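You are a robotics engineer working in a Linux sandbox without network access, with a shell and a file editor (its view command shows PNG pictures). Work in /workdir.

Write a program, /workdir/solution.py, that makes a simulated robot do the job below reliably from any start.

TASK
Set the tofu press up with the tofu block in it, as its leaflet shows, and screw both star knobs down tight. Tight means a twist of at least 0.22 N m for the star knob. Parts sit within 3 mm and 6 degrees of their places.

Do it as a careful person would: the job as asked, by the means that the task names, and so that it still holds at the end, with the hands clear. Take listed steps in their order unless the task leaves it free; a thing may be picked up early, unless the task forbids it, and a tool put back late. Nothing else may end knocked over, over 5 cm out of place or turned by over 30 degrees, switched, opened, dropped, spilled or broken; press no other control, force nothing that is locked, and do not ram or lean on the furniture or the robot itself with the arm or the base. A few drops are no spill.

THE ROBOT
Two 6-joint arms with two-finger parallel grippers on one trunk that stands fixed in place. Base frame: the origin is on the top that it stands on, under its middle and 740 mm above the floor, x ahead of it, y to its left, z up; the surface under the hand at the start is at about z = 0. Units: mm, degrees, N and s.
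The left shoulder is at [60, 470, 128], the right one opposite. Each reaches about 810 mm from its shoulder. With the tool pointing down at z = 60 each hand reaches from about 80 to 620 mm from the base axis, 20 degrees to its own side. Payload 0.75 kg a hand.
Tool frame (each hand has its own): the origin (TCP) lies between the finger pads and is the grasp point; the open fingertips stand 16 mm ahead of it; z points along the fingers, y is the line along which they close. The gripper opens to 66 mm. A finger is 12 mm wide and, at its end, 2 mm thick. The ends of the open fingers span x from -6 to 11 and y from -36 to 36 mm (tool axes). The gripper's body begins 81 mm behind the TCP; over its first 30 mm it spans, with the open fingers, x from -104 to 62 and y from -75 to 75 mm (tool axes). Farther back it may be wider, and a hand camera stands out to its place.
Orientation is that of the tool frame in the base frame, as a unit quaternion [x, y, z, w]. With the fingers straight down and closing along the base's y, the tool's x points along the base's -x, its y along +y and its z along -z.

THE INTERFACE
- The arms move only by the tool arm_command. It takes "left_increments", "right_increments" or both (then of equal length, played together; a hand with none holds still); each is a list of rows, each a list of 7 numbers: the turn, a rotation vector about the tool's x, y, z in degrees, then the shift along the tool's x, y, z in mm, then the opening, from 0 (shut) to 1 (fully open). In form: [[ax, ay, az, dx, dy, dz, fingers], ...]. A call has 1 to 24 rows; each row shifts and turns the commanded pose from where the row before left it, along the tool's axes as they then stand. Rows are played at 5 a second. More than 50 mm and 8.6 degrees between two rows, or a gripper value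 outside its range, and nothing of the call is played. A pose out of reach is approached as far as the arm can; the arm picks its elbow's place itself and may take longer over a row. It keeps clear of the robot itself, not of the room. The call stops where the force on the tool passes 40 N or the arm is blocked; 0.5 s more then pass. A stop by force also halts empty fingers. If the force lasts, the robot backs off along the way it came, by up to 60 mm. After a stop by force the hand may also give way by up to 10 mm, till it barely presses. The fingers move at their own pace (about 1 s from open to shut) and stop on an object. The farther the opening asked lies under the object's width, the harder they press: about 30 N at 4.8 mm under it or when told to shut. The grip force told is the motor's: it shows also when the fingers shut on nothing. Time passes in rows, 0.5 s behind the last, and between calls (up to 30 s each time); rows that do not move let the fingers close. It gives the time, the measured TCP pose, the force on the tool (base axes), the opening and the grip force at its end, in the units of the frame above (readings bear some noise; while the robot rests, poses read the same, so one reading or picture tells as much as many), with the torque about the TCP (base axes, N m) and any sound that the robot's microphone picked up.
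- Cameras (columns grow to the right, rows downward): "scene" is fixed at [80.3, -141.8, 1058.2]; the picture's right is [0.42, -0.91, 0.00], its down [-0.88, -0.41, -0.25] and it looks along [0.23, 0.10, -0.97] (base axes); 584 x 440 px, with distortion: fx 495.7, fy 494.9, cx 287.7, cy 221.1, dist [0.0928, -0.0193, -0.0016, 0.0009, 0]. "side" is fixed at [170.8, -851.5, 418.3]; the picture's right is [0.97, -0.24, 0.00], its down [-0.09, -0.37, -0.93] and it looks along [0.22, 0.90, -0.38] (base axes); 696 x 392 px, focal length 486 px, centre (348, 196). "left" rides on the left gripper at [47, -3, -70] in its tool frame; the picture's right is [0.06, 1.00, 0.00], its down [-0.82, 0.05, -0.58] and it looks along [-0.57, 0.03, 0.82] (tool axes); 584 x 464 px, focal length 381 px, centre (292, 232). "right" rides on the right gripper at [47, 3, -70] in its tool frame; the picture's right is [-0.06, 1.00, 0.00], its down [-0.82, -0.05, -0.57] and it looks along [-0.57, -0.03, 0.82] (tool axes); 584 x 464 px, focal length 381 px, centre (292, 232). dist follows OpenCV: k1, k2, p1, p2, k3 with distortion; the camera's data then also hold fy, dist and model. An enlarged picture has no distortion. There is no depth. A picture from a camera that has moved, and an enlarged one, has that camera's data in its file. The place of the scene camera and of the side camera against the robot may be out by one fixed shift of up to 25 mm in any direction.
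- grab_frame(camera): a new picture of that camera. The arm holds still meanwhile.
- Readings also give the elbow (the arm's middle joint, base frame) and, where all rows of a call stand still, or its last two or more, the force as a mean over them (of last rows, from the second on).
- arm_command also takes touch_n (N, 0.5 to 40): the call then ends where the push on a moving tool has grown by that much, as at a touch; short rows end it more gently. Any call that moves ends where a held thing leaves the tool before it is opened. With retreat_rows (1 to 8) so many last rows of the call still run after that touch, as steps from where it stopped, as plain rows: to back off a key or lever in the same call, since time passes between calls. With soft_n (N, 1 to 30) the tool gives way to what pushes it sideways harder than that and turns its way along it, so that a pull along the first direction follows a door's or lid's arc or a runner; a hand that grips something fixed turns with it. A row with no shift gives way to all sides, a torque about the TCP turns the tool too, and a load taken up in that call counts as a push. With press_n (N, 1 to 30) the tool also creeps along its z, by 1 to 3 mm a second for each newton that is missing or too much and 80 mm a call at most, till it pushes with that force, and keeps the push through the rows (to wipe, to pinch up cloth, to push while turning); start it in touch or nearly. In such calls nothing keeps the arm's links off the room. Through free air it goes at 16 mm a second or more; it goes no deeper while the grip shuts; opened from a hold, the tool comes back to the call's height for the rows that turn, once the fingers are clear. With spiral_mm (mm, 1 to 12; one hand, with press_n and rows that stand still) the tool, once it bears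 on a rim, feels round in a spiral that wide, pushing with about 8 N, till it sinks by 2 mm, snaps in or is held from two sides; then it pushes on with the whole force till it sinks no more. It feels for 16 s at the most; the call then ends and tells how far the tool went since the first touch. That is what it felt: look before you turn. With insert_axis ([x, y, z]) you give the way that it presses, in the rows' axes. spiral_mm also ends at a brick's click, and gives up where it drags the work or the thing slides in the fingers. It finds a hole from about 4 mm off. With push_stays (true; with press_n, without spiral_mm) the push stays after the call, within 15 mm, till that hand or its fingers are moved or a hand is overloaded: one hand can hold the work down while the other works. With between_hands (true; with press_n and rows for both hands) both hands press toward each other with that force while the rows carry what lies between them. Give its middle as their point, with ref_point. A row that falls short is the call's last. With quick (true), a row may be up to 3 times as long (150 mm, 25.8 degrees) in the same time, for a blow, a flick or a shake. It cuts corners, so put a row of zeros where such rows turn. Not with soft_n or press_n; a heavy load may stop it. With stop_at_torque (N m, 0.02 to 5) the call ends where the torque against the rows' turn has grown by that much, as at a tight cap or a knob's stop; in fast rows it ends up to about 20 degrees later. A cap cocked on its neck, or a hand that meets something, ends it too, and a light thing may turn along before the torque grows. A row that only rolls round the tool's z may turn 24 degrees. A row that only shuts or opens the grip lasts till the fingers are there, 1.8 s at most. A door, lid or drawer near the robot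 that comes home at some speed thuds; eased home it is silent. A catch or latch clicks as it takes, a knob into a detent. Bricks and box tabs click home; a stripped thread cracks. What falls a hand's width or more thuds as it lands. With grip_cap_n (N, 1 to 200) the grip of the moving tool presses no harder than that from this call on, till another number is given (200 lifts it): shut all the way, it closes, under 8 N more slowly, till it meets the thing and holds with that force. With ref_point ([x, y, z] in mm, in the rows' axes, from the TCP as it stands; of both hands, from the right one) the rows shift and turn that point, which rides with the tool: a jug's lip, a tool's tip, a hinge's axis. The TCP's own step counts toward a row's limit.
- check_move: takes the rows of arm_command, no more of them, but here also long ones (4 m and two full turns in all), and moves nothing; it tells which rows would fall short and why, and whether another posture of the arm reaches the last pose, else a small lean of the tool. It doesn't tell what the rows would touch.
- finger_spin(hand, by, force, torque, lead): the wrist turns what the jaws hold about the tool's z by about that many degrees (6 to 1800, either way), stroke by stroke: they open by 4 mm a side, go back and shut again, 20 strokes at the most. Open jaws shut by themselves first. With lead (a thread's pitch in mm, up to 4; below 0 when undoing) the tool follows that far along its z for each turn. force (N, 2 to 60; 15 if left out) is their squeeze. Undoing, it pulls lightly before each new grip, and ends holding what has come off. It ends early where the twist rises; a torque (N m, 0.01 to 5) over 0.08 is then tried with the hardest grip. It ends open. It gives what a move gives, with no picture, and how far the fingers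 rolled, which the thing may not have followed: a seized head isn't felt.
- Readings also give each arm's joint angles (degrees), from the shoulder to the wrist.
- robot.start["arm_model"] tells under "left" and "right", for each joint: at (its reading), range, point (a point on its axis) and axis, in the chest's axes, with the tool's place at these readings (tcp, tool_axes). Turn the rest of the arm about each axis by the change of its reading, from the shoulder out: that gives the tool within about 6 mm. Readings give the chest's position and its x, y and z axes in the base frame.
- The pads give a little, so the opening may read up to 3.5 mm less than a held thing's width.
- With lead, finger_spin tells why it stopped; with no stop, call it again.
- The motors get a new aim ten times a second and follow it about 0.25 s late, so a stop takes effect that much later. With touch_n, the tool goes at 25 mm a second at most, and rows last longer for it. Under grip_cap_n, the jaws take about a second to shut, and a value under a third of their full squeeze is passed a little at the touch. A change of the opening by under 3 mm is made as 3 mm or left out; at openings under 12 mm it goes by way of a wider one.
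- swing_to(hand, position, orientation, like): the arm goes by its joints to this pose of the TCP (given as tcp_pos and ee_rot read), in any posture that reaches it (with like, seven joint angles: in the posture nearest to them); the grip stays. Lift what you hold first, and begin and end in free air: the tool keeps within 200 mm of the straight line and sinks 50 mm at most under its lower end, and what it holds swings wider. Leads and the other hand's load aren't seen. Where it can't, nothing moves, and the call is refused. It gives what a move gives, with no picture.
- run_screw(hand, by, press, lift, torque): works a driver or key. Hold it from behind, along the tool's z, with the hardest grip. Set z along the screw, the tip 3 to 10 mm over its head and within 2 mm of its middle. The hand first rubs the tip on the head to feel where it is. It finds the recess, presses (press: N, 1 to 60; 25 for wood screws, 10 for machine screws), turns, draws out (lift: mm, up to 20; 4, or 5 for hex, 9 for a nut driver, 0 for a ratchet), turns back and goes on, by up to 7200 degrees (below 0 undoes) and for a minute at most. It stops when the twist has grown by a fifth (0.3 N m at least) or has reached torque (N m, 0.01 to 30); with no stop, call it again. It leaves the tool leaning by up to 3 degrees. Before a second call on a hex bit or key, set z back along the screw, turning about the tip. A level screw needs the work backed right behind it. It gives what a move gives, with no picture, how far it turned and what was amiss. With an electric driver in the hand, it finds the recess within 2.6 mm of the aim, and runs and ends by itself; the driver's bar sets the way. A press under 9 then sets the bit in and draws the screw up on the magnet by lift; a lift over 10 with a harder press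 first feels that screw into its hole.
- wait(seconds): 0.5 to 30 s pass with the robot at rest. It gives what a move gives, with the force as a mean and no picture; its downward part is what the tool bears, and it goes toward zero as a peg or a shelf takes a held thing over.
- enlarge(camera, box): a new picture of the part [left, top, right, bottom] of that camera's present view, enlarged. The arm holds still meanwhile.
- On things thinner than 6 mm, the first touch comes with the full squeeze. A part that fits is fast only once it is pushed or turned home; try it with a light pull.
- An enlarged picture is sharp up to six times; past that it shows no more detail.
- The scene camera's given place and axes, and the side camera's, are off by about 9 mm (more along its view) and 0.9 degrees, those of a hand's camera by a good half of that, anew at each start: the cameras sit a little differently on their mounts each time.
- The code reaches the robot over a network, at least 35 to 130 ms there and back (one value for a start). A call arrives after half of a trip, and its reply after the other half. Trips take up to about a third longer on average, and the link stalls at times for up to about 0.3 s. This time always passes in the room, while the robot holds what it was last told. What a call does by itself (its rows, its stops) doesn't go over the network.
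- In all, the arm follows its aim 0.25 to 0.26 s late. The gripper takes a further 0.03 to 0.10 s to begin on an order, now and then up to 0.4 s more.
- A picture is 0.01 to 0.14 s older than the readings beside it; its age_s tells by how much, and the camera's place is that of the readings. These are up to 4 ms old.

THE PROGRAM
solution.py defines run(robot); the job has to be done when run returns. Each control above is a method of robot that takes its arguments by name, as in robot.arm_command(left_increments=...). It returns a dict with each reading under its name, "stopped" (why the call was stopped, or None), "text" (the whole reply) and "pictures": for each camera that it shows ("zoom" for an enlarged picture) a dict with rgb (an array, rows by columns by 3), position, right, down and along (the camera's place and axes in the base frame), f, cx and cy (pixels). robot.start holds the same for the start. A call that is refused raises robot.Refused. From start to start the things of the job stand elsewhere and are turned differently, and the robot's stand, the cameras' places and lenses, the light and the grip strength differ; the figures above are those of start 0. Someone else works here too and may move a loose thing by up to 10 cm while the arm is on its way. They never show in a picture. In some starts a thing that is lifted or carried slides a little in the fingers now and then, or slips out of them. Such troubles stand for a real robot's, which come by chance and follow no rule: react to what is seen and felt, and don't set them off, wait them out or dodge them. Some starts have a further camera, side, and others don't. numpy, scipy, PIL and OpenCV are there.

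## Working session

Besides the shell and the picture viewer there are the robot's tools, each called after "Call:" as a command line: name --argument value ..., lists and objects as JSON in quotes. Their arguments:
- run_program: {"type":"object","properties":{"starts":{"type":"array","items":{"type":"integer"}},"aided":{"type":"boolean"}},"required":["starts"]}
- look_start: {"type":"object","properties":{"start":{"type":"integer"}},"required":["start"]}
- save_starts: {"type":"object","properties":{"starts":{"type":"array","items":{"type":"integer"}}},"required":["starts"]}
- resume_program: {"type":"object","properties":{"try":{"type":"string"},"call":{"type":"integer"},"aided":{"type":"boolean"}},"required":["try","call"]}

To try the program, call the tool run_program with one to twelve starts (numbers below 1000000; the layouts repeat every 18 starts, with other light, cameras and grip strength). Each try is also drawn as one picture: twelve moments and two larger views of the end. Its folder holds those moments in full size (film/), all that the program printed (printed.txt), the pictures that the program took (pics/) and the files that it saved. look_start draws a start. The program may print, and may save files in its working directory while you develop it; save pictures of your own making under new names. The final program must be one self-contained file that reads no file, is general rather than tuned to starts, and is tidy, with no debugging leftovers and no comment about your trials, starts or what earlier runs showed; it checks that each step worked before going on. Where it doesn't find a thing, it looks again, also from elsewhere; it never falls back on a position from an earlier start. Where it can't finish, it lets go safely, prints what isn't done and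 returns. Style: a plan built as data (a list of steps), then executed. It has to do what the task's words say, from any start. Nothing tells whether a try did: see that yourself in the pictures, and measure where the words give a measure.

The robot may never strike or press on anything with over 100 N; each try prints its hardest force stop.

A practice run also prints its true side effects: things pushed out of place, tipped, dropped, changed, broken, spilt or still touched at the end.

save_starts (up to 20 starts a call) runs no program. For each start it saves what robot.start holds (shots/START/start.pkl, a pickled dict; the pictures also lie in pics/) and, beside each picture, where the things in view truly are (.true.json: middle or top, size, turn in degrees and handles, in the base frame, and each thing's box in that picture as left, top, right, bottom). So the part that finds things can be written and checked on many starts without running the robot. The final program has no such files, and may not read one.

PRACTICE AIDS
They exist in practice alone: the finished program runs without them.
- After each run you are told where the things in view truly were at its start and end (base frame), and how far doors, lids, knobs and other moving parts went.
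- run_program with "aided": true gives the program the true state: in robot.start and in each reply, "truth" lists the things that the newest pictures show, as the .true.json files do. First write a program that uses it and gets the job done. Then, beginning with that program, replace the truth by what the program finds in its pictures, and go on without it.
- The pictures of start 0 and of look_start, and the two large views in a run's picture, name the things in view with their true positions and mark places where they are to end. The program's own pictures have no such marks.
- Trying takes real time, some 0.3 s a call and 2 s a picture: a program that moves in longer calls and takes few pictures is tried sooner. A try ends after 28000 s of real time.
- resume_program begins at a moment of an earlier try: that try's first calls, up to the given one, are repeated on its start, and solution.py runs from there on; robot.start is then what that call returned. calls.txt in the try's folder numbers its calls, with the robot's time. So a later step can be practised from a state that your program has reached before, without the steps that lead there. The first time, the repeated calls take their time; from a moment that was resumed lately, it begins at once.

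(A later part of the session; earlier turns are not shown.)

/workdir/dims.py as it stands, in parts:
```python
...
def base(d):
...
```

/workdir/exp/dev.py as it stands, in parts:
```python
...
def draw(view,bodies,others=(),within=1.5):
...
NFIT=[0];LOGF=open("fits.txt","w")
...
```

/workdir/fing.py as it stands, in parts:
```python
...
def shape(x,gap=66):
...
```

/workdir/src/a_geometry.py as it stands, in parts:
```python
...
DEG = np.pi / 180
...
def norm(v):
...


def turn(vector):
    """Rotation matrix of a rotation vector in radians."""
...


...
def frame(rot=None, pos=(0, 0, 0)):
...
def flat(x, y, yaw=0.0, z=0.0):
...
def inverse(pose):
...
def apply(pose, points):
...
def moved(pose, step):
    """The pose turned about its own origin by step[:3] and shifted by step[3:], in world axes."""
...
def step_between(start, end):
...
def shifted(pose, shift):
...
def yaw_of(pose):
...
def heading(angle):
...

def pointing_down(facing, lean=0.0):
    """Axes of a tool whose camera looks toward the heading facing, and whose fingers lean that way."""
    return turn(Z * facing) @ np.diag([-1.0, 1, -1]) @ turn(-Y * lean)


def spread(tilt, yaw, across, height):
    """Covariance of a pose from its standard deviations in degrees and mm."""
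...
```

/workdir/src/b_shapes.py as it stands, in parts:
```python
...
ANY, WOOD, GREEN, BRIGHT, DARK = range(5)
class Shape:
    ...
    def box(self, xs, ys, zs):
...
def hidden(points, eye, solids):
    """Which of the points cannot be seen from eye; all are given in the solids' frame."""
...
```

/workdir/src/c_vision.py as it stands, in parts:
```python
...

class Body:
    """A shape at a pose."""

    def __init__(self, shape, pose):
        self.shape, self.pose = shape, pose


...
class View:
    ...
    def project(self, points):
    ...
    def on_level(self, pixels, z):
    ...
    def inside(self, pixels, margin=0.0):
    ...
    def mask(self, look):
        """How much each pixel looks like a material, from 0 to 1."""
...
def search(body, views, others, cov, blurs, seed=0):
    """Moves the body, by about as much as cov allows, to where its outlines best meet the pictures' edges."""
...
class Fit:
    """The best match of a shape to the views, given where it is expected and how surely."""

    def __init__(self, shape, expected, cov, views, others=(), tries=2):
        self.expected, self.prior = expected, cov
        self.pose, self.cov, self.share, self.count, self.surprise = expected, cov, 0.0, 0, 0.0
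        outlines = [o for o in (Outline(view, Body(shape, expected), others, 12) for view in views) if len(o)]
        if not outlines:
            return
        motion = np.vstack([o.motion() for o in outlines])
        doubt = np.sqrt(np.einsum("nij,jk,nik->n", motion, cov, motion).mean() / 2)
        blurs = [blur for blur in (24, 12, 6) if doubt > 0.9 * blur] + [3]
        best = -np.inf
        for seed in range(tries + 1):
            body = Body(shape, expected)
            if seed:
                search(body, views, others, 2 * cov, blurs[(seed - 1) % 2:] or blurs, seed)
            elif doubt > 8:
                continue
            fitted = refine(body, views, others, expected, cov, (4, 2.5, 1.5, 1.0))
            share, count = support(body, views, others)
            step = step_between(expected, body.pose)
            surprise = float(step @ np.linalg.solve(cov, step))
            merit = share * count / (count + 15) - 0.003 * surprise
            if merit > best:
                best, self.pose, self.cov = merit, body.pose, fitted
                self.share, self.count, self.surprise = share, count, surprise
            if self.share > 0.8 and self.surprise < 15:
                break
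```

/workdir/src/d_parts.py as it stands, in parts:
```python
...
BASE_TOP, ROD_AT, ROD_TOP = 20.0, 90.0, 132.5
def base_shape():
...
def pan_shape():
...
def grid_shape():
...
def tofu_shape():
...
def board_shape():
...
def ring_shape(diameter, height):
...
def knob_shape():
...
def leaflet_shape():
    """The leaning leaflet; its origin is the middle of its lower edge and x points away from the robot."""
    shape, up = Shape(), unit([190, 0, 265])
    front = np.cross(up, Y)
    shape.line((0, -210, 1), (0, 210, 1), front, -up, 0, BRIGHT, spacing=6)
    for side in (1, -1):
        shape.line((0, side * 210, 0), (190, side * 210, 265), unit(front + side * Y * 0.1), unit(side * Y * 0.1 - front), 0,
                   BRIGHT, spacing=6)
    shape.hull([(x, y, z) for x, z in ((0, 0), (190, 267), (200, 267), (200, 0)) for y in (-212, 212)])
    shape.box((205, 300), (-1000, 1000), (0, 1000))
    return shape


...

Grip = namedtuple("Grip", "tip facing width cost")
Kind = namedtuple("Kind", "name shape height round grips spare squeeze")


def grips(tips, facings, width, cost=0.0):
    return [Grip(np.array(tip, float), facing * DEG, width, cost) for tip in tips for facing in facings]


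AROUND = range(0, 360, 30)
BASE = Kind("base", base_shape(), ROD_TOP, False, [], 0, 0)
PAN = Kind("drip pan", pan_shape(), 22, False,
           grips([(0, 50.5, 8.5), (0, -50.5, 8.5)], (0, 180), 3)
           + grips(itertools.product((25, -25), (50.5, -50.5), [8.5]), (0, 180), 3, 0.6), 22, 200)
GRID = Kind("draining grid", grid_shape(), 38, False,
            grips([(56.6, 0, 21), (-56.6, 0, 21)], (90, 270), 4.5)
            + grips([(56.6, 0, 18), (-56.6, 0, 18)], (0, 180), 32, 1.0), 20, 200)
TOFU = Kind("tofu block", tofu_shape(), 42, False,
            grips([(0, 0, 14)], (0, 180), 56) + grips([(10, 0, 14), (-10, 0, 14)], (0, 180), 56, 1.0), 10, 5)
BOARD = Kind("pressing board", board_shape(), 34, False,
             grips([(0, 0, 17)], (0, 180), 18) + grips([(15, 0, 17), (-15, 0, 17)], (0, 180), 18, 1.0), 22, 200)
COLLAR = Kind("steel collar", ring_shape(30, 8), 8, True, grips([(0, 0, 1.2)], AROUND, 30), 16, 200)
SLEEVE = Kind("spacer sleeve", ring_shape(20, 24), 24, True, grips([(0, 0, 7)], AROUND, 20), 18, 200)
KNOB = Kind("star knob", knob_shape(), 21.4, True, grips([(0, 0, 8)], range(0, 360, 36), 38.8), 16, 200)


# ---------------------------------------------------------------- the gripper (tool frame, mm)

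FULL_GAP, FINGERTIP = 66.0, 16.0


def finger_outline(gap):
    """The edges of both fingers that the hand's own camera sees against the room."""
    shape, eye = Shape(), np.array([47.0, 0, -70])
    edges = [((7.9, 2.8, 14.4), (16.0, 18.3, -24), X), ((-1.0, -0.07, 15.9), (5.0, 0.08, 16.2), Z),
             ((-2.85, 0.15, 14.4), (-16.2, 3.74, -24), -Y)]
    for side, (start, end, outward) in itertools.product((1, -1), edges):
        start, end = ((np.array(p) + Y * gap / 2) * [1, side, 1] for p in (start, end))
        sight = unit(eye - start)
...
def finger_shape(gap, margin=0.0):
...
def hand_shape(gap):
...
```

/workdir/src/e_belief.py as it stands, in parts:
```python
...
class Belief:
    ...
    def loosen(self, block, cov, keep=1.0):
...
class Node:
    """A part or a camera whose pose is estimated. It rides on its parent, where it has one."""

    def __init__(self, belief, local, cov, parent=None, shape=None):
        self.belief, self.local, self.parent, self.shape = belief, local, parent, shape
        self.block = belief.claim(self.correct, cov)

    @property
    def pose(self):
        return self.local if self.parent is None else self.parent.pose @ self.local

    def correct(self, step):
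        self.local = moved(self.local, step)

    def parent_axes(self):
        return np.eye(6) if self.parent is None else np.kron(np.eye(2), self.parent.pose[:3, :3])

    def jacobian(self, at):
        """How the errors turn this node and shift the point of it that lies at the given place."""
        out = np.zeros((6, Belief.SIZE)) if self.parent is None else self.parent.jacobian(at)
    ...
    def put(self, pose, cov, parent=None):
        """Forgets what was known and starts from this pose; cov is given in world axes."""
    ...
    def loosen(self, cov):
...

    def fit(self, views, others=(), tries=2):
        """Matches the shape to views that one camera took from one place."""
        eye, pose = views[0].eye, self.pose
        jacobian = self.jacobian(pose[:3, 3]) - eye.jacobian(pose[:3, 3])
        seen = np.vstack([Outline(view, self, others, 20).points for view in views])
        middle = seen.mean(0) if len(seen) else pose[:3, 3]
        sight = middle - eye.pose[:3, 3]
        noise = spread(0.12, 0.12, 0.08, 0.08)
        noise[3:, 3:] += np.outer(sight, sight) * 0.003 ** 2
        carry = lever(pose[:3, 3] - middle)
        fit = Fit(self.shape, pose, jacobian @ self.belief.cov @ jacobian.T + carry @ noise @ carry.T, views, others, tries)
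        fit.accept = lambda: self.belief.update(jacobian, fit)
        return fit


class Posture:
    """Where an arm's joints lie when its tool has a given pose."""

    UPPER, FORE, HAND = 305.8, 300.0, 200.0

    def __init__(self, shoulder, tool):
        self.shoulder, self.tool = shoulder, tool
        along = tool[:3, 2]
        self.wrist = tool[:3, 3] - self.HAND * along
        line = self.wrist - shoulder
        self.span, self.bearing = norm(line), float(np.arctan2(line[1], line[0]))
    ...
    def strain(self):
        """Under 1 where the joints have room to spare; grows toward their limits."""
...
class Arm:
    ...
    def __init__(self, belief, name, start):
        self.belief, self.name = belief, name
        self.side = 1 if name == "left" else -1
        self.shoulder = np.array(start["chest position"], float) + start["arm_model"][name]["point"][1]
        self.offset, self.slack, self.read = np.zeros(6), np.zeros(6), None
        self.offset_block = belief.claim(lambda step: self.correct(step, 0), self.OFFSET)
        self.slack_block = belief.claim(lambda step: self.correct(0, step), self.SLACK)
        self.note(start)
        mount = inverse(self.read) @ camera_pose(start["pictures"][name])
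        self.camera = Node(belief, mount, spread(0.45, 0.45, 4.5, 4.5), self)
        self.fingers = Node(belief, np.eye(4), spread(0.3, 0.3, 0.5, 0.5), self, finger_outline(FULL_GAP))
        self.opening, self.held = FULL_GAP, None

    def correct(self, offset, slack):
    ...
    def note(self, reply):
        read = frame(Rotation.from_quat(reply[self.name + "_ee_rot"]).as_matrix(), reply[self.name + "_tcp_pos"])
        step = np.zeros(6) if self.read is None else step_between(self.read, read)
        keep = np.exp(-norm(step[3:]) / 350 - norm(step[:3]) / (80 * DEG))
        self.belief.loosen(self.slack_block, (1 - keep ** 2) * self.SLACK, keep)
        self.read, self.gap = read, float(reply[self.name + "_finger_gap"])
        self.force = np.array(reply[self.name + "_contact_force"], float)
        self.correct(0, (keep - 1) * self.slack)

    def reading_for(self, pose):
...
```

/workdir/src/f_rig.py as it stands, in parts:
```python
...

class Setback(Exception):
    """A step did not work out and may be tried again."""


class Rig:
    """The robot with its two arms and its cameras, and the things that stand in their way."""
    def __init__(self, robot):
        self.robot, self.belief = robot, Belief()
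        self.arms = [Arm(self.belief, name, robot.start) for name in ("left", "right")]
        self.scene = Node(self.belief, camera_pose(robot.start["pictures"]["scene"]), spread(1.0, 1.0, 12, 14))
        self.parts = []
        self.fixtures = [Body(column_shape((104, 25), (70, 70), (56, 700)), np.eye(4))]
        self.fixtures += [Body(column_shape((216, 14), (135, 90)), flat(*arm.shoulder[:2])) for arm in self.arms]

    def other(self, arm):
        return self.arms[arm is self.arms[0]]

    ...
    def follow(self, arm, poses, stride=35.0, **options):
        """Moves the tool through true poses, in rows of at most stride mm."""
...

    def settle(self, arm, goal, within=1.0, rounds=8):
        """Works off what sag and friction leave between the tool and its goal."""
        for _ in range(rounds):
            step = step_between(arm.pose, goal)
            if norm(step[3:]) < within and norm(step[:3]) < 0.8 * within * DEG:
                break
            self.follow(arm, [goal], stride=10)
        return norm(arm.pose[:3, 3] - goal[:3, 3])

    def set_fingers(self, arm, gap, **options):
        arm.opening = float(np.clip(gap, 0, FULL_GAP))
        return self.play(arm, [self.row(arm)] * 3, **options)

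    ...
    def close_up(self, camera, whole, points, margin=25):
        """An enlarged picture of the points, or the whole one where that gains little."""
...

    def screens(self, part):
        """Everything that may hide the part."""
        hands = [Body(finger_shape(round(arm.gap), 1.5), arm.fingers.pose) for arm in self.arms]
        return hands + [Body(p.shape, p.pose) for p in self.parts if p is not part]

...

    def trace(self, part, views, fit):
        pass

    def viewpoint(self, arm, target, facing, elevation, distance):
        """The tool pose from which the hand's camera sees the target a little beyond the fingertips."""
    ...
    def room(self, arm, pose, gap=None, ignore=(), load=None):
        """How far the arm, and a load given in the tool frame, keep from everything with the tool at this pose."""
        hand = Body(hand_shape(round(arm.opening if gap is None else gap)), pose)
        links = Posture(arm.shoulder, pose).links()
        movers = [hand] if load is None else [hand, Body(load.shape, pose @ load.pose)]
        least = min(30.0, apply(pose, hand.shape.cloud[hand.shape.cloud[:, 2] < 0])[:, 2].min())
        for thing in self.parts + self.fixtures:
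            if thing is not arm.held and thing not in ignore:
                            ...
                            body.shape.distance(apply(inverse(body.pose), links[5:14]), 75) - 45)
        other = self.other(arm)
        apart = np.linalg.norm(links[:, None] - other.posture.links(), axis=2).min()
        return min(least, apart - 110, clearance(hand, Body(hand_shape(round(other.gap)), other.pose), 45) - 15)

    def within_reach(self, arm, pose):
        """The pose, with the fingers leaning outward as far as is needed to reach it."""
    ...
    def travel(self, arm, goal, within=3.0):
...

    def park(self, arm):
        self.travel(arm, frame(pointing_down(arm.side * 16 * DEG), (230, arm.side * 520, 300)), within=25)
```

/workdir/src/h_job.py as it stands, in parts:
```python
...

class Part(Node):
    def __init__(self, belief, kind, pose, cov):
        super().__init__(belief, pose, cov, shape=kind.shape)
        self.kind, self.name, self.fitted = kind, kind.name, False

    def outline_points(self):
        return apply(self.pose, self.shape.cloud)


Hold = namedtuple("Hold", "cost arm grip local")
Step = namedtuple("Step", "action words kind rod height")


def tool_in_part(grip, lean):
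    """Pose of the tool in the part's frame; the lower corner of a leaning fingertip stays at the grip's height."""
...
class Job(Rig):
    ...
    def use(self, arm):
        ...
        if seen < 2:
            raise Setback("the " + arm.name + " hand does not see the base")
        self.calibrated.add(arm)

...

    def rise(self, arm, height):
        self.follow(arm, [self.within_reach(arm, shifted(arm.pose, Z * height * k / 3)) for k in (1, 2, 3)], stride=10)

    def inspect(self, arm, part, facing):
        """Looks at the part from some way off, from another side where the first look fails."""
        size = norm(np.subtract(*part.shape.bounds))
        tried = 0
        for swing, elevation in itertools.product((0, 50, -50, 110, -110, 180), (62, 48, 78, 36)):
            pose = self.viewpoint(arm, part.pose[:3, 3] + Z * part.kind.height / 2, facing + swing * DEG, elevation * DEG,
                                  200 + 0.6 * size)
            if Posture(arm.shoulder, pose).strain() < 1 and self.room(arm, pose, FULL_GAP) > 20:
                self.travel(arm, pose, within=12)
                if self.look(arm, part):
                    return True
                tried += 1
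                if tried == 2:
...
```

```bash
cd /workdir && python3 - <<'E'
s=open('src/c_vision.py').read()
s=s.replace('''    """The best match of a shape to the views, given where it is expected and how surely."""

    def __init__(self, shape, expected, cov, views, others=(), tries=2):
        self.expected, self.prior = expected, cov
''','''    """The best match of a shape to the views, given where it is expected and how surely; near narrows the search."""

    def __init__(self, shape, expected, cov, views, others=(), tries=2, near=None):
        self.expected, self.prior, near = expected, cov, cov if near is None else near
''')
s=s.replace('motion, cov, motion).mean()','motion, near, motion).mean()').replace("others, 2 * cov, blurs","others, 2 * near, blurs")
s+='''

def sightings(view, look, level, outline, angles, cell, count=5):
    """Poses at which a level outline of this look shows best in the view, as (score, pose), the best first."""
    border = np.array(list(itertools.product((0, view.size[0]), (0, view.size[1]))))
    corners = view.on_level(border, level)[:, :2]
    low, high = np.maximum(corners.min(0), WORK_AREA[0]), np.minimum(corners.max(0), WORK_AREA[1])
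    if np.any(high - low < 20 * cell):
        return []
    xs, ys = np.meshgrid(*(np.arange(a, b, cell) for a, b in zip(low, high)))
    pixels = view.project(np.dstack([xs, ys, np.full_like(xs, level)])).astype(np.float32)
    material = 1 - np.log(view.grey.clip(0) + 25) / 2 if look == ANY else view.mask(look)
    chart = cv2.remap(material.astype(np.float32), pixels, None, cv2.INTER_LINEAR, borderMode=cv2.BORDER_REPLICATE)
    chart = cv2.GaussianBlur(chart, (0, 0), 1.1)
    slopes = [cv2.Sobel(chart, cv2.CV_32F, 1 - k, k, scale=1 / 8) for k in (0, 1)]
    weight = view.inside(pixels, 3) / np.sqrt(slopes[0] ** 2 + slopes[1] ** 2 + 0.035 ** 2)
    slopes = [(slope * weight).astype(np.float32) for slope in slopes]
    points, normals = outline
    half = int(np.linalg.norm(points, axis=1).max() / cell) + 2
    best, best_angle = np.full(chart.shape, -1.0), np.zeros(chart.shape)
    for angle in angles:
        rot = turn(Z * angle)[:2, :2]
        spots = np.round(points @ rot.T / cell).astype(int) + half
        score = 0
        for slope, inward in zip(slopes, -rot @ normals.T):
            kernel = np.zeros((2 * half + 1, 2 * half + 1), np.float32)
            np.add.at(kernel, (spots[:, 1], spots[:, 0]), inward / len(points))
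            score = score + cv2.filter2D(slope, -1, kernel, borderType=cv2.BORDER_CONSTANT)
        best_angle[score > best] = angle
        best = np.maximum(best, score)
    found = []
    for _ in range(count):
        at = np.unravel_index(best.argmax(), best.shape)
        found.append((float(best[at]), flat(xs[at], ys[at], best_angle[at], level)))
        best[np.hypot(xs - xs[at], ys - ys[at]) < 18] = -1
    return found


def oblong(length, width):
    """Points along the sides of a rectangle, with their outward normals."""
    sides = [((s, k * width / 2), (0, k)) for s in np.arange(2 - length / 2, length / 2 - 1) for k in (1, -1)]
    sides += [((k * length / 2, s), (k, 0)) for s in np.arange(2 - width / 2, width / 2 - 1) for k in (1, -1)]
    return np.array(sides, float).swapaxes(0, 1)


def circle(radius):
    normals = np.array([heading(a)[:2] for a in np.arange(48) * np.pi / 24])
    return radius * normals, normals
'''
s=s.replace('''class Body:''','''WORK_AREA = np.array([(-60.0, -600.0), (720.0, 640.0)])


class Body:''',1)
open('src/c_vision.py','w').write(s)

s=open('src/e_belief.py').read()
s=s.replace("def fit(self, views, others=(), tries=2):","def fit(self, views, others=(), near=None):")
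s=s.replace("        fit = Fit(self.shape, pose, jacobian @ self.belief.cov @ jacobian.T + carry @ noise @ carry.T, views, others, tries)\n","        prior = jacobian @ self.belief.cov @ jacobian.T + carry @ noise @ carry.T\n        fit = Fit(self.shape, pose, prior, views, others, near=near)\n")
s=s.replace("        self.opening, self.held = FULL_GAP, None\n","        self.opening, self.held, self.grip, self.held_gap = FULL_GAP, None, None, 0.0\n")
s=s.replace('''        self.correct(0, (keep - 1) * self.slack)
''','''        self.twist = float(np.array(reply[self.name + "_ft_torque"]) @ read[:3, 2])
        self.correct(0, (keep - 1) * self.slack)
''')
s=s.replace('''

class Posture:''','''

class Part(Node):
    """One of the things of the job; found says whether its pose is known at all."""

    def __init__(self, belief, kind):
        super().__init__(belief, np.eye(4), np.zeros((6, 6)), shape=kind.shape)
        self.kind, self.name, self.found = kind, kind.name, False

    def outline_points(self):
        return apply(self.pose, self.shape.cloud)


class Posture:''')
open('src/e_belief.py','w').write(s)

s=open('src/d_parts.py').read()
a=s.index('Grip = namedtuple');b=s.index('# ---------------------------------------------------------------- the gripper')
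s=s[:a]+'''Grip = namedtuple("Grip", "tip facing width cost")
Sign = namedtuple("Sign", "look level outline angles cell")
Kind = namedtuple("Kind", "name shape height round sign grips spare squeeze foot", defaults=((), 0, 200, 0))


def grips(tips, facings, width, cost=0.0):
    """Ways to grip: where the fingertips go, which way the camera faces, how wide the part is there."""
    return [Grip(np.array(tip, float), facing * DEG, width, cost) for tip in tips for facing in facings]


AROUND = range(0, 360, 30)
HALF_TURN = np.arange(0, 180, 5) * DEG
LOWER_EDGE = np.array([((0, y), (-1, 0)) for y in range(-208, 209, 2)]
                      + [((x, k * 210), (0, k)) for x in range(2, 22) for k in (1, -1)], float).swapaxes(0, 1)
HOLE = Sign(ANY, 16, circle(4.5), [0.0], 1.2)

LEAFLET = Kind("leaflet", leaflet_shape(), 265, False, Sign(BRIGHT, 0, LOWER_EDGE, np.arange(-20, 21, 2) * DEG, 3))
BASE = Kind("base", base_shape(), ROD_TOP, False, Sign(WOOD, 15, oblong(226, 142), HALF_TURN, 3))
PAN = Kind("drip pan", pan_shape(), 22, False, Sign(BRIGHT, 20, oblong(140, 104), HALF_TURN, 3),
           grips([(0, 50.5, 8.5), (0, -50.5, 8.5)], (0, 180), 3)
           + grips(itertools.product((25, -25), (50.5, -50.5), [8.5]), (0, 180), 3, 0.6), spare=22)
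GRID = Kind("draining grid", grid_shape(), 38, False, Sign(GREEN, 7, oblong(129, 89), HALF_TURN, 3),
            grips([(56.6, 0, 19), (-56.6, 0, 19)], (0, 180), 32)
            + grips([(56.6, 0, 21), (-56.6, 0, 21)], (90, 270), 4.5, 0.5), spare=20)
TOFU = Kind("tofu block", tofu_shape(), 42, False, Sign(BRIGHT, 44, oblong(98, 56), HALF_TURN, 3),
            grips([(0, 0, 15)], (0, 180), 56) + grips([(8, 0, 15), (-8, 0, 15)], (0, 180), 56, 1.0),
            spare=10, squeeze=5, foot=4)
BOARD = Kind("pressing board", board_shape(), 34, False, Sign(WOOD, 8, oblong(218, 83), HALF_TURN, 3),
             grips([(0, 0, 17)], (0, 180), 18) + grips([(15, 0, 17), (-15, 0, 17)], (0, 180), 18, 1.0), spare=22)
COLLAR = Kind("steel collar", ring_shape(30, 8), 8, True, HOLE._replace(level=8), grips([(0, 0, 1.0)], AROUND, 30), 16)
SLEEVE = Kind("spacer sleeve", ring_shape(20, 24), 24, True, HOLE._replace(level=24), grips([(0, 0, 7)], AROUND, 20), 18)
KNOB = Kind("star knob", knob_shape(), 21.4, True, Sign(DARK, 17, circle(18.5), [0.0], 2),
            grips([(0, 0, 8)], range(0, 360, 36), 38.8), 16)
INVENTORY = [BASE, LEAFLET, BOARD, PAN, GRID, TOFU, KNOB, KNOB, COLLAR, COLLAR, SLEEVE, SLEEVE]


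'''+s[b:]
s=s.replace('''    shape.box((205, 300), (-1000, 1000), (0, 1000))
''','')
open('src/d_parts.py','w').write(s)

s=open('src/f_rig.py').read()
s=s.replace("        self.parts = []\n","        self.inventory = [Part(self.belief, kind) for kind in INVENTORY]\n        self.base, self.leaflet = self.inventory[:2]\n")
s=s.replace('''    def other(self, arm):''','''    @property
    def parts(self):
        return [part for part in self.inventory if part.found]

    def other(self, arm):''')
a=s.index("    def settle(");b=s.index("    def set_fingers")
s=s[:a]+'''    def settle(self, arm, goal, within=1.0, rounds=8):
        """Works off what sag and friction leave between the tool and its goal, unless the tool bears on something."""
        for gain in [1.0] + [0.7] * (rounds - 1):
            step = step_between(arm.pose, goal)
            if arm.force[2] > BEARING or (norm(step[3:5]) < within and abs(step[5]) < within + 1
                                          and norm(step[:3]) < (0.3 + 0.4 * within) * DEG):
                break
            self.follow(arm, [moved(arm.pose, gain * step)], stride=10)

'''+s[b:]
s=s.replace('''class Setback(''','''BEARING = 9.0  # N upward on the tool: clearly more than the joints' friction shows


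class Setback(''')
a=s.index("    def screens(");b=s.index("    def trace(")
s=s[:a]+'''    def screens(self, part, eye):
        """Everything that may hide the part from this camera."""
        hands = [Body(finger_shape(round(arm.gap), 1.5) if eye is arm.camera else hand_shape(round(arm.gap)), arm.pose)
                 for arm in self.arms]
        return hands + [Body(p.shape, p.pose) for p in self.parts if p is not part]

    def observe(self, part, view, least=0.55, near=None):
        """Matches the part to the view and, where it agrees well enough, learns from it."""
        fit = part.fit([view], self.screens(part, view.eye), near)
        good = fit.share >= least and fit.count >= 20 and fit.surprise < 40
        self.trace(part, view, fit, good)
        if good:
            fit.accept()
        return good

    def doubt(self, part, eye):
        """How many mm the part may be off, as the camera sees it."""
        at = part.pose[:3, 3]
        jacobian = (part.jacobian(at) - eye.jacobian(at))[3:]
        return float(np.sqrt(np.trace(jacobian @ self.belief.cov @ jacobian.T)))

    def look(self, camera, part, whole=None, least=0.55):
        """Measures the part in an enlarged picture; where its place is uncertain, in the whole picture first."""
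        whole = whole or self.view(camera)
        doubt = self.doubt(part, whole.eye)
        if doubt > 7 and not self.observe(part, whole, least):
            return False
        return self.observe(part, self.close_up(camera, whole, part.outline_points(), 12 + 5 * min(doubt, 7)), least)

'''+s[b:]
s=s.replace("    def trace(self, part, views, fit):\n        pass\n","    def trace(self, part, view, fit, good):\n        pass\n\n    def note(self, *words):\n        print(*words)\n")
s=s.replace('''        other = self.other(arm)
        apart''','''        if self.leaflet.found:
            least = min(least, WALL_BEHIND_LEAFLET - apply(inverse(self.leaflet.pose) @ pose, hand.shape.cloud)[:, 0].max())
        other = self.other(arm)
        apart''')
s=s.replace("BEARING = 9.0","WALL_BEHIND_LEAFLET = 205.0\nBEARING = 9.0")
s=s.replace('''    def park(self, arm):
        self.travel(arm, frame(pointing_down(arm.side * 16 * DEG), (230, arm.side * 520, 300)), within=25)
''','''    def rise(self, arm, height):
        self.follow(arm, [self.within_reach(arm, shifted(arm.pose, Z * height * k / 3)) for k in (1, 2, 3)], stride=10)

    def park(self, arm):
        pose = frame(pointing_down(arm.side * 16 * DEG), arm.shoulder + (170, arm.side * 50, 172))
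        if norm(arm.pose[:3, 3] - pose[:3, 3]) > 40:
            self.travel(arm, pose, within=25)

    def viewpoints(self, arm, target, facing, swings, elevations, distances, room=20):
        """The poses, out of those tried, from which the arm can freely look at the target."""
        for swing, elevation, distance in itertools.product(swings, elevations, distances):
            pose = self.viewpoint(arm, target, facing + swing * DEG, elevation * DEG, distance)
            if Posture(arm.shoulder, pose).strain() < 1 and self.room(arm, pose, FULL_GAP) > room:
                yield pose
''')
open('src/f_rig.py','w').write(s)
s=open('src/a_geometry.py').read()
s=s.replace('''def pointing_down(''','''def bearing(start, end):
    return float(np.arctan2(end[1] - start[1], end[0] - start[0]))


def pointing_down(''')
open('src/a_geometry.py','w').write(s)
s=open('exp/dev.py').read()
a=s.index('def trace')
s=s[:a]+'''def trace(self,part,view,fit,good):
    s=step_between(fit.expected,fit.pose);NFIT[0]+=1
    cam=view.eye.parent.name if view.eye.parent else 'scene'
    LOGF.write(f"fit{NFIT[0]:03d} {cam} {part.name} {'ok' if good else 'BAD'} sh {fit.share:.2f} n {fit.count} sur {fit.surprise:.1f} rot {s[:3]/DEG} pos {s[3:]}\\n");LOGF.flush()
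    cv2.imwrite(f'fit{NFIT[0]:03d}.jpg',draw(view,[Body(part.shape,fit.pose)],self.screens(part,view.eye)),[cv2.IMWRITE_JPEG_QUALITY,80])
Rig.trace=trace
def note(self,*w):
    print(*w);LOGF.write('# '+' '.join(map(str,w))+'\\n');LOGF.flush()
Rig.note=note
'''
open('exp/dev.py','w').write(s)
E
cat > src/g_survey.py <<'E'


# ---------------------------------------------------------------- finding the parts

class Surveyor(Rig):
    def wake(self):
        """Finds each hand's camera by its fingertips, takes the arms out of sight, and learns where everything is."""
        for arm in self.arms:
            self.follow(arm, [self.within_reach(arm, shifted(arm.pose, Z * max(5.0, 270 - arm.pose[2, 3])))])
        for arm in self.arms:
            self.park(arm)
            for _ in range(3):
                fit = arm.fingers.fit([self.view(arm)])
                if fit.share > 0.7:
                    fit.accept()
                    break
                self.follow(arm, [arm.pose @ frame(turn(Z * 50 * DEG))])
        self.survey()
        if not self.base.found:
            raise Setback("the base is nowhere to be seen")
        for arm in self.arms:
            self.calibrate(arm)

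    def calibrate(self, arm):
        """Learns the arm's errors from views of the base from several sides."""
        target, seen = self.base.pose[:3, 3] + Z * 30, 0
        for swing, elevation in ((0, 60), (75, 68), (-75, 68), (0, 38), (0, 80), (40, 50), (-40, 50), (120, 75), (-120, 75)):
            poses = self.viewpoints(arm, target, bearing(arm.shoulder, target), [swing], [elevation], (350, 310, 400), 28)
            for pose in itertools.islice(poses, seen < 5):
                self.travel(arm, pose, within=12)
                seen += self.look(arm, self.base)
        self.park(arm)
        if seen < 2:
            raise Setback("the " + arm.name + " hand does not see the base")

    def missing(self):
        return [part for part in self.inventory if not part.found]

    def survey(self):
        """Looks for all that is missing: from above, and then from the hands."""
        self.find(self.scene)
        for (x, y), arm in itertools.product(((300, 250), (130, 140), (380, 40), (480, 300), (110, 290), (300, 460)), self.arms):
            if not self.missing():
                break
            target = np.array([x, arm.side * y, 0.0])
            poses = self.viewpoints(arm, target, bearing(arm.shoulder, target), (0, 40, -40, 80, -80), (70, 82, 58), (400, 350))
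            for pose in itertools.islice(poses, 1):
                self.travel(arm, pose, within=15)
                self.find(arm)
                self.park(arm)

    def find(self, camera):
        whole = self.view(camera)
        tiles = functools.cache(lambda: self.tiles(camera, whole))
        for kind in {id(part.kind): part.kind for part in self.missing()}.values():
            views = tiles() if kind.round else [whole]
            found = sorted((s for view in views for s in sightings(view, *kind.sign, count=10 if kind.round else 4)),
                           key=lambda sighting: -sighting[0])
            tried = []
            for score, pose in found:
                wanted = [part for part in self.missing() if part.kind is kind]
                if not wanted or score < 0.25 or len(tried) == (8 if kind.round else 3):
                    break
                if not self.taken(pose[:3, 3], whole.eye) and all(norm(pose[:3, 3] - p) > 12 for p in tried):
                    tried.append(pose[:3, 3])
                    self.note("  candidate", kind.name, round(score, 2), pose[:2, 3], round(yaw_of(pose) / DEG))
                    self.verify(camera, whole, wanted[0], pose)

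    def tiles(self, camera, whole):
        """Enlarged pictures that together cover the camera's view."""
        count = 3 if camera is self.scene else 2
        size = np.round(whole.size * 1.15 / count)
        corners = itertools.product(*(np.linspace(0, room, count) for room in whole.size - size))
        return [self.view(camera, [int(v) for v in (*corner, *(corner + size))]) for corner in corners]

    def taken(self, point, eye):
        """Whether what shows at this point of the table belongs to something already known."""
        for thing in self.parts + self.fixtures:
            back = inverse(thing.pose)
            low, high = thing.shape.bounds
            local = apply(back, point)
            if thing in self.parts and np.all((local[:2] > low[:2] - 4) & (local[:2] < high[:2] + 4)):
                return True
            if hidden(local[None], apply(back, eye.pose[:3, 3]), thing.shape.solids)[0]:
                return True
        return False

    def verify(self, camera, whole, part, pose):
        """Takes a sighting for the part if the part's whole shape matches an enlarged picture of it."""
        kind = part.kind
        pose = flat(*pose[:2, 3], yaw_of(pose), kind.foot)
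        if kind is BASE and self.base.pose[:3, 0] @ pose[:3, 0] < 0:
            pose = pose @ flat(0, 0, np.pi)
        view = self.close_up(camera, whole, apply(pose, kind.shape.cloud), 14)
        for angle in (0, 24, 48) if kind is KNOB else (0,):
            part.put(pose @ flat(0, 0, angle * DEG), spread(0.05, 10, 40, 0.5))
            near = spread(0.3, 8 if kind is KNOB else 2, 2 if kind.round else 4, 1.5)
            part.found = self.observe(part, view, 0.4 if kind is LEAFLET else 0.6, near)
            if part.found:
                part.loosen(spread(0, 0.5, 2, 0))
                return
E
cat > exp/e8.py <<'E'
import traceback
NAMES={'base':'press base','leaflet':'tofu press leaflet'}
def truth(r,name):
    t=r['truth'];t=t['things'] if isinstance(t,dict) else t
    return [flat(x['centre'][0],x['centre'][1],x['yaw']*DEG,x['foot_top_z'][0]) for x in t if x['name']==NAMES.get(name,name)]
def run(robot):
    g=Surveyor(robot)
    try: g.wake()
    except Exception: traceback.print_exc(file=sys.stdout,limit=-3)
    r=robot.grab_frame(camera='scene');o=[]
    for p in g.inventory:
        T=truth(r,p.name)
        if p.kind is LEAFLET: T=[t@flat(0,0,90*DEG)@flat(-96,0) for t in T]
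        o.append(p.name.split()[-1]+' '+('MISSING' if not p.found else '?' if not T else str(round(min(norm(t[:2,3]-p.pose[:2,3]) for t in T)))))
    print('RESULT',', '.join(o),round(time.process_time()));print(' '*2500)
E
mv src/h_job.py old/h_job_v1.py; python3 build.py exp/dev.py exp/e8.py
```

```text
(no output)
```

Call:
run_program --starts '[2,3,7,14]' --aided true

```text
start 2: the program crashed; ended at 0 s after 0 calls; force stops 0; side effects: none; picture: runs/012_start2/film.png
truly, at the start (base frame, mm): press base middle [406.0, -10.0, 66.0], turned -70.0 degrees; drip pan middle [427.0, 209.0, 11.0], turned 16.0 degrees; draining grid middle [210.0, 263.0, 19.0], turned -44.0 degrees; tofu block middle [341.0, 453.0, 25.0], turned -67.0 degrees; pressing board middle [421.0, -331.0, 17.0], turned -7.0 degrees; steel collar middle [178.0, 84.0, 4.0], turned 143.0 degrees; spacer sleeve middle [222.0, -177.0, 12.0], turned -22.0 degrees; steel collar middle [246.0, -29.0, 4.0], turned 5.0 degrees; spacer sleeve middle [287.0, -180.0, 12.0], turned 23.0 degrees; star knob middle [53.0, -219.0, 11.0], turned -8.0 degrees; star knob middle [117.0, -95.0, 11.0], turned 94.0 degrees; tofu press leaflet middle [626.0, 15.0, 133.0], turned -90.0 degrees; tofu dish middle [341.0, 453.0, 5.0], turned -67.0 degrees
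truly, at the end (base frame, mm): press base middle [406.0, -10.0, 66.0], turned -70.0 degrees; drip pan middle [427.0, 209.0, 11.0], turned 16.0 degrees; draining grid middle [210.0, 263.0, 19.0], turned -44.0 degrees; tofu block middle [341.0, 453.0, 25.0], turned -67.0 degrees; pressing board middle [421.0, -331.0, 17.0], turned -7.0 degrees; steel collar middle [178.0, 84.0, 4.0], turned 143.0 degrees; spacer sleeve middle [222.0, -177.0, 12.0], turned -22.0 degrees; steel collar middle [246.0, -29.0, 4.0], turned 5.0 degrees; spacer sleeve middle [287.0, -180.0, 12.0], turned 23.0 degrees; star knob middle [53.0, -219.0, 11.0], turned -8.0 degrees; star knob middle [117.0, -95.0, 11.0], turned 94.0 degrees; tofu press leaflet middle [626.0, 15.0, 133.0], turned -90.0 degrees; tofu dish middle [341.0, 453.0, 5.0], turned -67.0 degrees
Traceback (most recent call last):
  File "solution.py", line 1275, in run
    g=Surveyor(robot)
  File "solution.py", line 936, in __init__
    self.inventory = [Part(self.belief, kind) for kind in INVENTORY]
                      ~~~~^^^^^^^^^^^^^^^^^^^
  File "solution.py", line 821, in __init__
    super().__init__(belief, np.eye(4), np.zeros((6, 6)), shape=kind.shape)
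    ~~~~~~~~~~~~~~~~^^^^^^^^^^^^^^^^^^^^^^^^^^^^^^^^^^^^^^^^^^^^^^^^^^^^^^^
  File "solution.py", line 774, in __init__
    self.block = belief.claim(self.correct, cov)
                 ~~~~~~~~~~~~^^^^^^^^^^^^^^^^^^^
  File "solution.py", line 752, in claim
    self.cov[block, block] = cov
    ~~~~~~~~^^^^^^^^^^^^^^
ValueError: could not broadcast input array from shape (6,6) into shape (0,0)

start 3: the program crashed; ended at 0 s after 0 calls; force stops 0; side effects: none; picture: runs/012_start3/film.png
truly, at the start (base frame, mm): press base middle [314.0, 2.0, 66.0], turned 84.0 degrees; drip pan middle [442.0, 417.0, 11.0], turned -71.0 degrees; draining grid middle [190.0, 292.0, 19.0], turned 24.0 degrees; tofu block middle [255.0, 448.0, 25.0], turned -83.0 degrees; pressing board middle [485.0, -304.0, 17.0], turned 69.0 degrees; steel collar middle [132.0, -119.0, 4.0], turned 142.0 degrees; spacer sleeve middle [314.0, -337.0, 12.0], turned -124.0 degrees; steel collar middle [79.0, 24.0, 4.0], turned -110.0 degrees; spacer sleeve middle [445.0, -64.0, 12.0], turned -142.0 degrees; star knob middle [147.0, -212.0, 11.0], turned -5.0 degrees; star knob middle [79.0, -261.0, 11.0], turned 135.0 degrees; tofu press leaflet middle [577.0, 61.0, 133.0], turned -89.0 degrees
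truly, at the end (base frame, mm): press base middle [314.0, 2.0, 66.0], turned 84.0 degrees; drip pan middle [442.0, 417.0, 11.0], turned -71.0 degrees; draining grid middle [190.0, 292.0, 19.0], turned 24.0 degrees; tofu block middle [255.0, 448.0, 25.0], turned -83.0 degrees; pressing board middle [485.0, -304.0, 17.0], turned 69.0 degrees; steel collar middle [132.0, -119.0, 4.0], turned 142.0 degrees; spacer sleeve middle [314.0, -337.0, 12.0], turned -124.0 degrees; steel collar middle [79.0, 24.0, 4.0], turned -110.0 degrees; spacer sleeve middle [445.0, -64.0, 12.0], turned -142.0 degrees; star knob middle [147.0, -212.0, 11.0], turned -5.0 degrees; star knob middle [79.0, -261.0, 11.0], turned 135.0 degrees; tofu press leaflet middle [577.0, 61.0, 133.0], turned -89.0 degrees
Traceback (most recent call last):
  File "solution.py", line 1275, in run
    g=Surveyor(robot)
  File "solution.py", line 936, in __init__
    self.inventory = [Part(self.belief, kind) for kind in INVENTORY]
                      ~~~~^^^^^^^^^^^^^^^^^^^
  File "solution.py", line 821, in __init__
    super().__init__(belief, np.eye(4), np.zeros((6, 6)), shape=kind.shape)
    ~~~~~~~~~~~~~~~~^^^^^^^^^^^^^^^^^^^^^^^^^^^^^^^^^^^^^^^^^^^^^^^^^^^^^^^
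  File "solution.py", line 774, in __init__
    self.block = belief.claim(self.correct, cov)
                 ~~~~~~~~~~~~^^^^^^^^^^^^^^^^^^^
  File "solution.py", line 752, in claim
    self.cov[block, block] = cov
    ~~~~~~~~^^^^^^^^^^^^^^
ValueError: could not broadcast input array from shape (6,6) into shape (0,0)

start 7: the program crashed; ended at 0 s after 0 calls; force stops 0; side effects: none; picture: runs/012_start7/film.png
truly, at the start (base frame, mm): press base middle [174.0, 41.0, 66.0], turned -94.0 degrees; drip pan middle [273.0, 316.0, 11.0], turned -89.0 degrees; draining grid middle [39.0, 274.0, 19.0], turned -88.0 degrees; tofu block middle [296.0, 503.0, 25.0], turned -100.0 degrees; pressing board middle [321.0, -139.0, 17.0], turned -91.0 degrees; steel collar middle [196.0, -221.0, 4.0], turned -57.0 degrees; spacer sleeve middle [301.0, -321.0, 12.0], turned 109.0 degrees; steel collar middle [61.0, -90.0, 4.0], turned 163.0 degrees; spacer sleeve middle [291.0, 143.0, 12.0], turned 121.0 degrees; star knob middle [202.0, -405.0, 11.0], turned -18.0 degrees; star knob middle [421.0, -249.0, 11.0], turned -74.0 degrees; tofu press leaflet middle [527.0, 63.0, 133.0], turned -91.0 degrees; tofu dish middle [296.0, 503.0, 5.0], turned -100.0 degrees
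truly, at the end (base frame, mm): press base middle [174.0, 41.0, 66.0], turned -94.0 degrees; drip pan middle [273.0, 316.0, 11.0], turned -89.0 degrees; draining grid middle [39.0, 274.0, 19.0], turned -88.0 degrees; tofu block middle [296.0, 503.0, 25.0], turned -100.0 degrees; pressing board middle [321.0, -139.0, 17.0], turned -91.0 degrees; steel collar middle [196.0, -221.0, 4.0], turned -57.0 degrees; spacer sleeve middle [301.0, -321.0, 12.0], turned 109.0 degrees; steel collar middle [61.0, -90.0, 4.0], turned 163.0 degrees; spacer sleeve middle [291.0, 143.0, 12.0], turned 121.0 degrees; star knob middle [202.0, -405.0, 11.0], turned -18.0 degrees; star knob middle [421.0, -249.0, 11.0], turned -74.0 degrees; tofu press leaflet middle [527.0, 63.0, 133.0], turned -91.0 degrees; tofu dish middle [296.0, 503.0, 5.0], turned -100.0 degrees
Traceback (most recent call last):
  File "solution.py", line 1275, in run
    g=Surveyor(robot)
  File "solution.py", line 936, in __init__
    self.inventory = [Part(self.belief, kind) for kind in INVENTORY]
                      ~~~~^^^^^^^^^^^^^^^^^^^
  File "solution.py", line 821, in __init__
    super().__init__(belief, np.eye(4), np.zeros((6, 6)), shape=kind.shape)
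    ~~~~~~~~~~~~~~~~^^^^^^^^^^^^^^^^^^^^^^^^^^^^^^^^^^^^^^^^^^^^^^^^^^^^^^^
  File "solution.py", line 774, in __init__
    self.block = belief.claim(self.correct, cov)
                 ~~~~~~~~~~~~^^^^^^^^^^^^^^^^^^^
  File "solution.py", line 752, in claim
    self.cov[block, block] = cov
    ~~~~~~~~^^^^^^^^^^^^^^
ValueError: could not broadcast input array from shape (6,6) into shape (0,0)

start 14: the program crashed; ended at 0 s after 0 calls; force stops 0; side effects: none; picture: runs/012_start14/film.png
truly, at the start (base frame, mm): press base middle [331.0, 53.0, 66.0], turned -87.0 degrees; drip pan middle [146.0, 156.0, 11.0], turned -132.0 degrees; draining grid middle [369.0, 273.0, 19.0], turned -29.0 degrees; tofu block middle [416.0, 473.0, 25.0], turned -127.0 degrees; pressing board middle [554.0, -283.0, 17.0], turned 18.0 degrees; steel collar middle [177.0, -8.0, 4.0], turned -172.0 degrees; spacer sleeve middle [96.0, -45.0, 12.0], turned 72.0 degrees; steel collar middle [59.0, -333.0, 4.0], turned 157.0 degrees; spacer sleeve middle [97.0, 10.0, 12.0], turned -100.0 degrees; star knob middle [215.0, -335.0, 11.0], turned -103.0 degrees; star knob middle [286.0, -298.0, 11.0], turned 52.0 degrees; tofu press leaflet middle [576.0, 65.0, 133.0], turned -90.0 degrees; tofu dish middle [416.0, 473.0, 5.0], turned -127.0 degrees
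truly, at the end (base frame, mm): press base middle [331.0, 53.0, 66.0], turned -87.0 degrees; drip pan middle [146.0, 156.0, 11.0], turned -132.0 degrees; draining grid middle [369.0, 273.0, 19.0], turned -29.0 degrees; tofu block middle [416.0, 473.0, 25.0], turned -127.0 degrees; pressing board middle [554.0, -283.0, 17.0], turned 18.0 degrees; steel collar middle [177.0, -8.0, 4.0], turned -172.0 degrees; spacer sleeve middle [96.0, -45.0, 12.0], turned 72.0 degrees; steel collar middle [59.0, -333.0, 4.0], turned 157.0 degrees; spacer sleeve middle [97.0, 10.0, 12.0], turned -100.0 degrees; star knob middle [215.0, -335.0, 11.0], turned -103.0 degrees; star knob middle [286.0, -298.0, 11.0], turned 52.0 degrees; tofu press leaflet middle [576.0, 65.0, 133.0], turned -90.0 degrees; tofu dish middle [416.0, 473.0, 5.0], turned -127.0 degrees
Traceback (most recent call last):
  File "solution.py", line 1275, in run
    g=Surveyor(robot)
  File "solution.py", line 936, in __init__
    self.inventory = [Part(self.belief, kind) for kind in INVENTORY]
                      ~~~~^^^^^^^^^^^^^^^^^^^
  File "solution.py", line 821, in __init__
    super().__init__(belief, np.eye(4), np.zeros((6, 6)), shape=kind.shape)
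    ~~~~~~~~~~~~~~~~^^^^^^^^^^^^^^^^^^^^^^^^^^^^^^^^^^^^^^^^^^^^^^^^^^^^^^^
  File "solution.py", line 774, in __init__
    self.block = belief.claim(self.correct, cov)
                 ~~~~~~~~~~~~^^^^^^^^^^^^^^^^^^^
  File "solution.py", line 752, in claim
    self.cov[block, block] = cov
    ~~~~~~~~^^^^^^^^^^^^^^
ValueError: could not broadcast input array from shape (6,6) into shape (0,0)
```

```bash
cd /workdir; for d in runs/012_*; do echo $d; grep -v candidate $d/printed.txt | sed 's/ *$//' | grep .; grep -B1 BAD $d/fits.txt | grep -v '^--' | cut -c1-110; done; head -40 runs/012_start2/fits.txt | cut -c1-60
```

```text
runs/012_start14
Traceback (most recent call last):
  File "solution.py", line 1275, in run
    g=Surveyor(robot)
  File "solution.py", line 936, in __init__
    self.inventory = [Part(self.belief, kind) for kind in INVENTORY]
                      ~~~~^^^^^^^^^^^^^^^^^^^
  File "solution.py", line 821, in __init__
    super().__init__(belief, np.eye(4), np.zeros((6, 6)), shape=kind.shape)
    ~~~~~~~~~~~~~~~~^^^^^^^^^^^^^^^^^^^^^^^^^^^^^^^^^^^^^^^^^^^^^^^^^^^^^^^
  File "solution.py", line 774, in __init__
    self.block = belief.claim(self.correct, cov)
                 ~~~~~~~~~~~~^^^^^^^^^^^^^^^^^^^
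  File "solution.py", line 752, in claim
    self.cov[block, block] = cov
    ~~~~~~~~^^^^^^^^^^^^^^
ValueError: could not broadcast input array from shape (6,6) into shape (0,0)
runs/012_start2
Traceback (most recent call last):
  File "solution.py", line 1275, in run
    g=Surveyor(robot)
  File "solution.py", line 936, in __init__
    self.inventory = [Part(self.belief, kind) for kind in INVENTORY]
                      ~~~~^^^^^^^^^^^^^^^^^^^
  File "solution.py", line 821, in __init__
    super().__init__(belief, np.eye(4), np.zeros((6, 6)), shape=kind.shape)
    ~~~~~~~~~~~~~~~~^^^^^^^^^^^^^^^^^^^^^^^^^^^^^^^^^^^^^^^^^^^^^^^^^^^^^^^
  File "solution.py", line 774, in __init__
    self.block = belief.claim(self.correct, cov)
                 ~~~~~~~~~~~~^^^^^^^^^^^^^^^^^^^
  File "solution.py", line 752, in claim
    self.cov[block, block] = cov
    ~~~~~~~~^^^^^^^^^^^^^^
ValueError: could not broadcast input array from shape (6,6) into shape (0,0)
runs/012_start3
Traceback (most recent call last):
  File "solution.py", line 1275, in run
    g=Surveyor(robot)
  File "solution.py", line 936, in __init__
    self.inventory = [Part(self.belief, kind) for kind in INVENTORY]
                      ~~~~^^^^^^^^^^^^^^^^^^^
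  File "solution.py", line 821, in __init__
    super().__init__(belief, np.eye(4), np.zeros((6, 6)), shape=kind.shape)
    ~~~~~~~~~~~~~~~~^^^^^^^^^^^^^^^^^^^^^^^^^^^^^^^^^^^^^^^^^^^^^^^^^^^^^^^
  File "solution.py", line 774, in __init__
    self.block = belief.claim(self.correct, cov)
                 ~~~~~~~~~~~~^^^^^^^^^^^^^^^^^^^
  File "solution.py", line 752, in claim
    self.cov[block, block] = cov
    ~~~~~~~~^^^^^^^^^^^^^^
ValueError: could not broadcast input array from shape (6,6) into shape (0,0)
runs/012_start7
Traceback (most recent call last):
  File "solution.py", line 1275, in run
    g=Surveyor(robot)
  File "solution.py", line 936, in __init__
    self.inventory = [Part(self.belief, kind) for kind in INVENTORY]
                      ~~~~^^^^^^^^^^^^^^^^^^^
  File "solution.py", line 821, in __init__
    super().__init__(belief, np.eye(4), np.zeros((6, 6)), shape=kind.shape)
    ~~~~~~~~~~~~~~~~^^^^^^^^^^^^^^^^^^^^^^^^^^^^^^^^^^^^^^^^^^^^^^^^^^^^^^^
  File "solution.py", line 774, in __init__
    self.block = belief.claim(self.correct, cov)
                 ~~~~~~~~~~~~^^^^^^^^^^^^^^^^^^^
  File "solution.py", line 752, in claim
    self.cov[block, block] = cov
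    ~~~~~~~~^^^^^^^^^^^^^^
ValueError: could not broadcast input array from shape (6,6) into shape (0,0)
```

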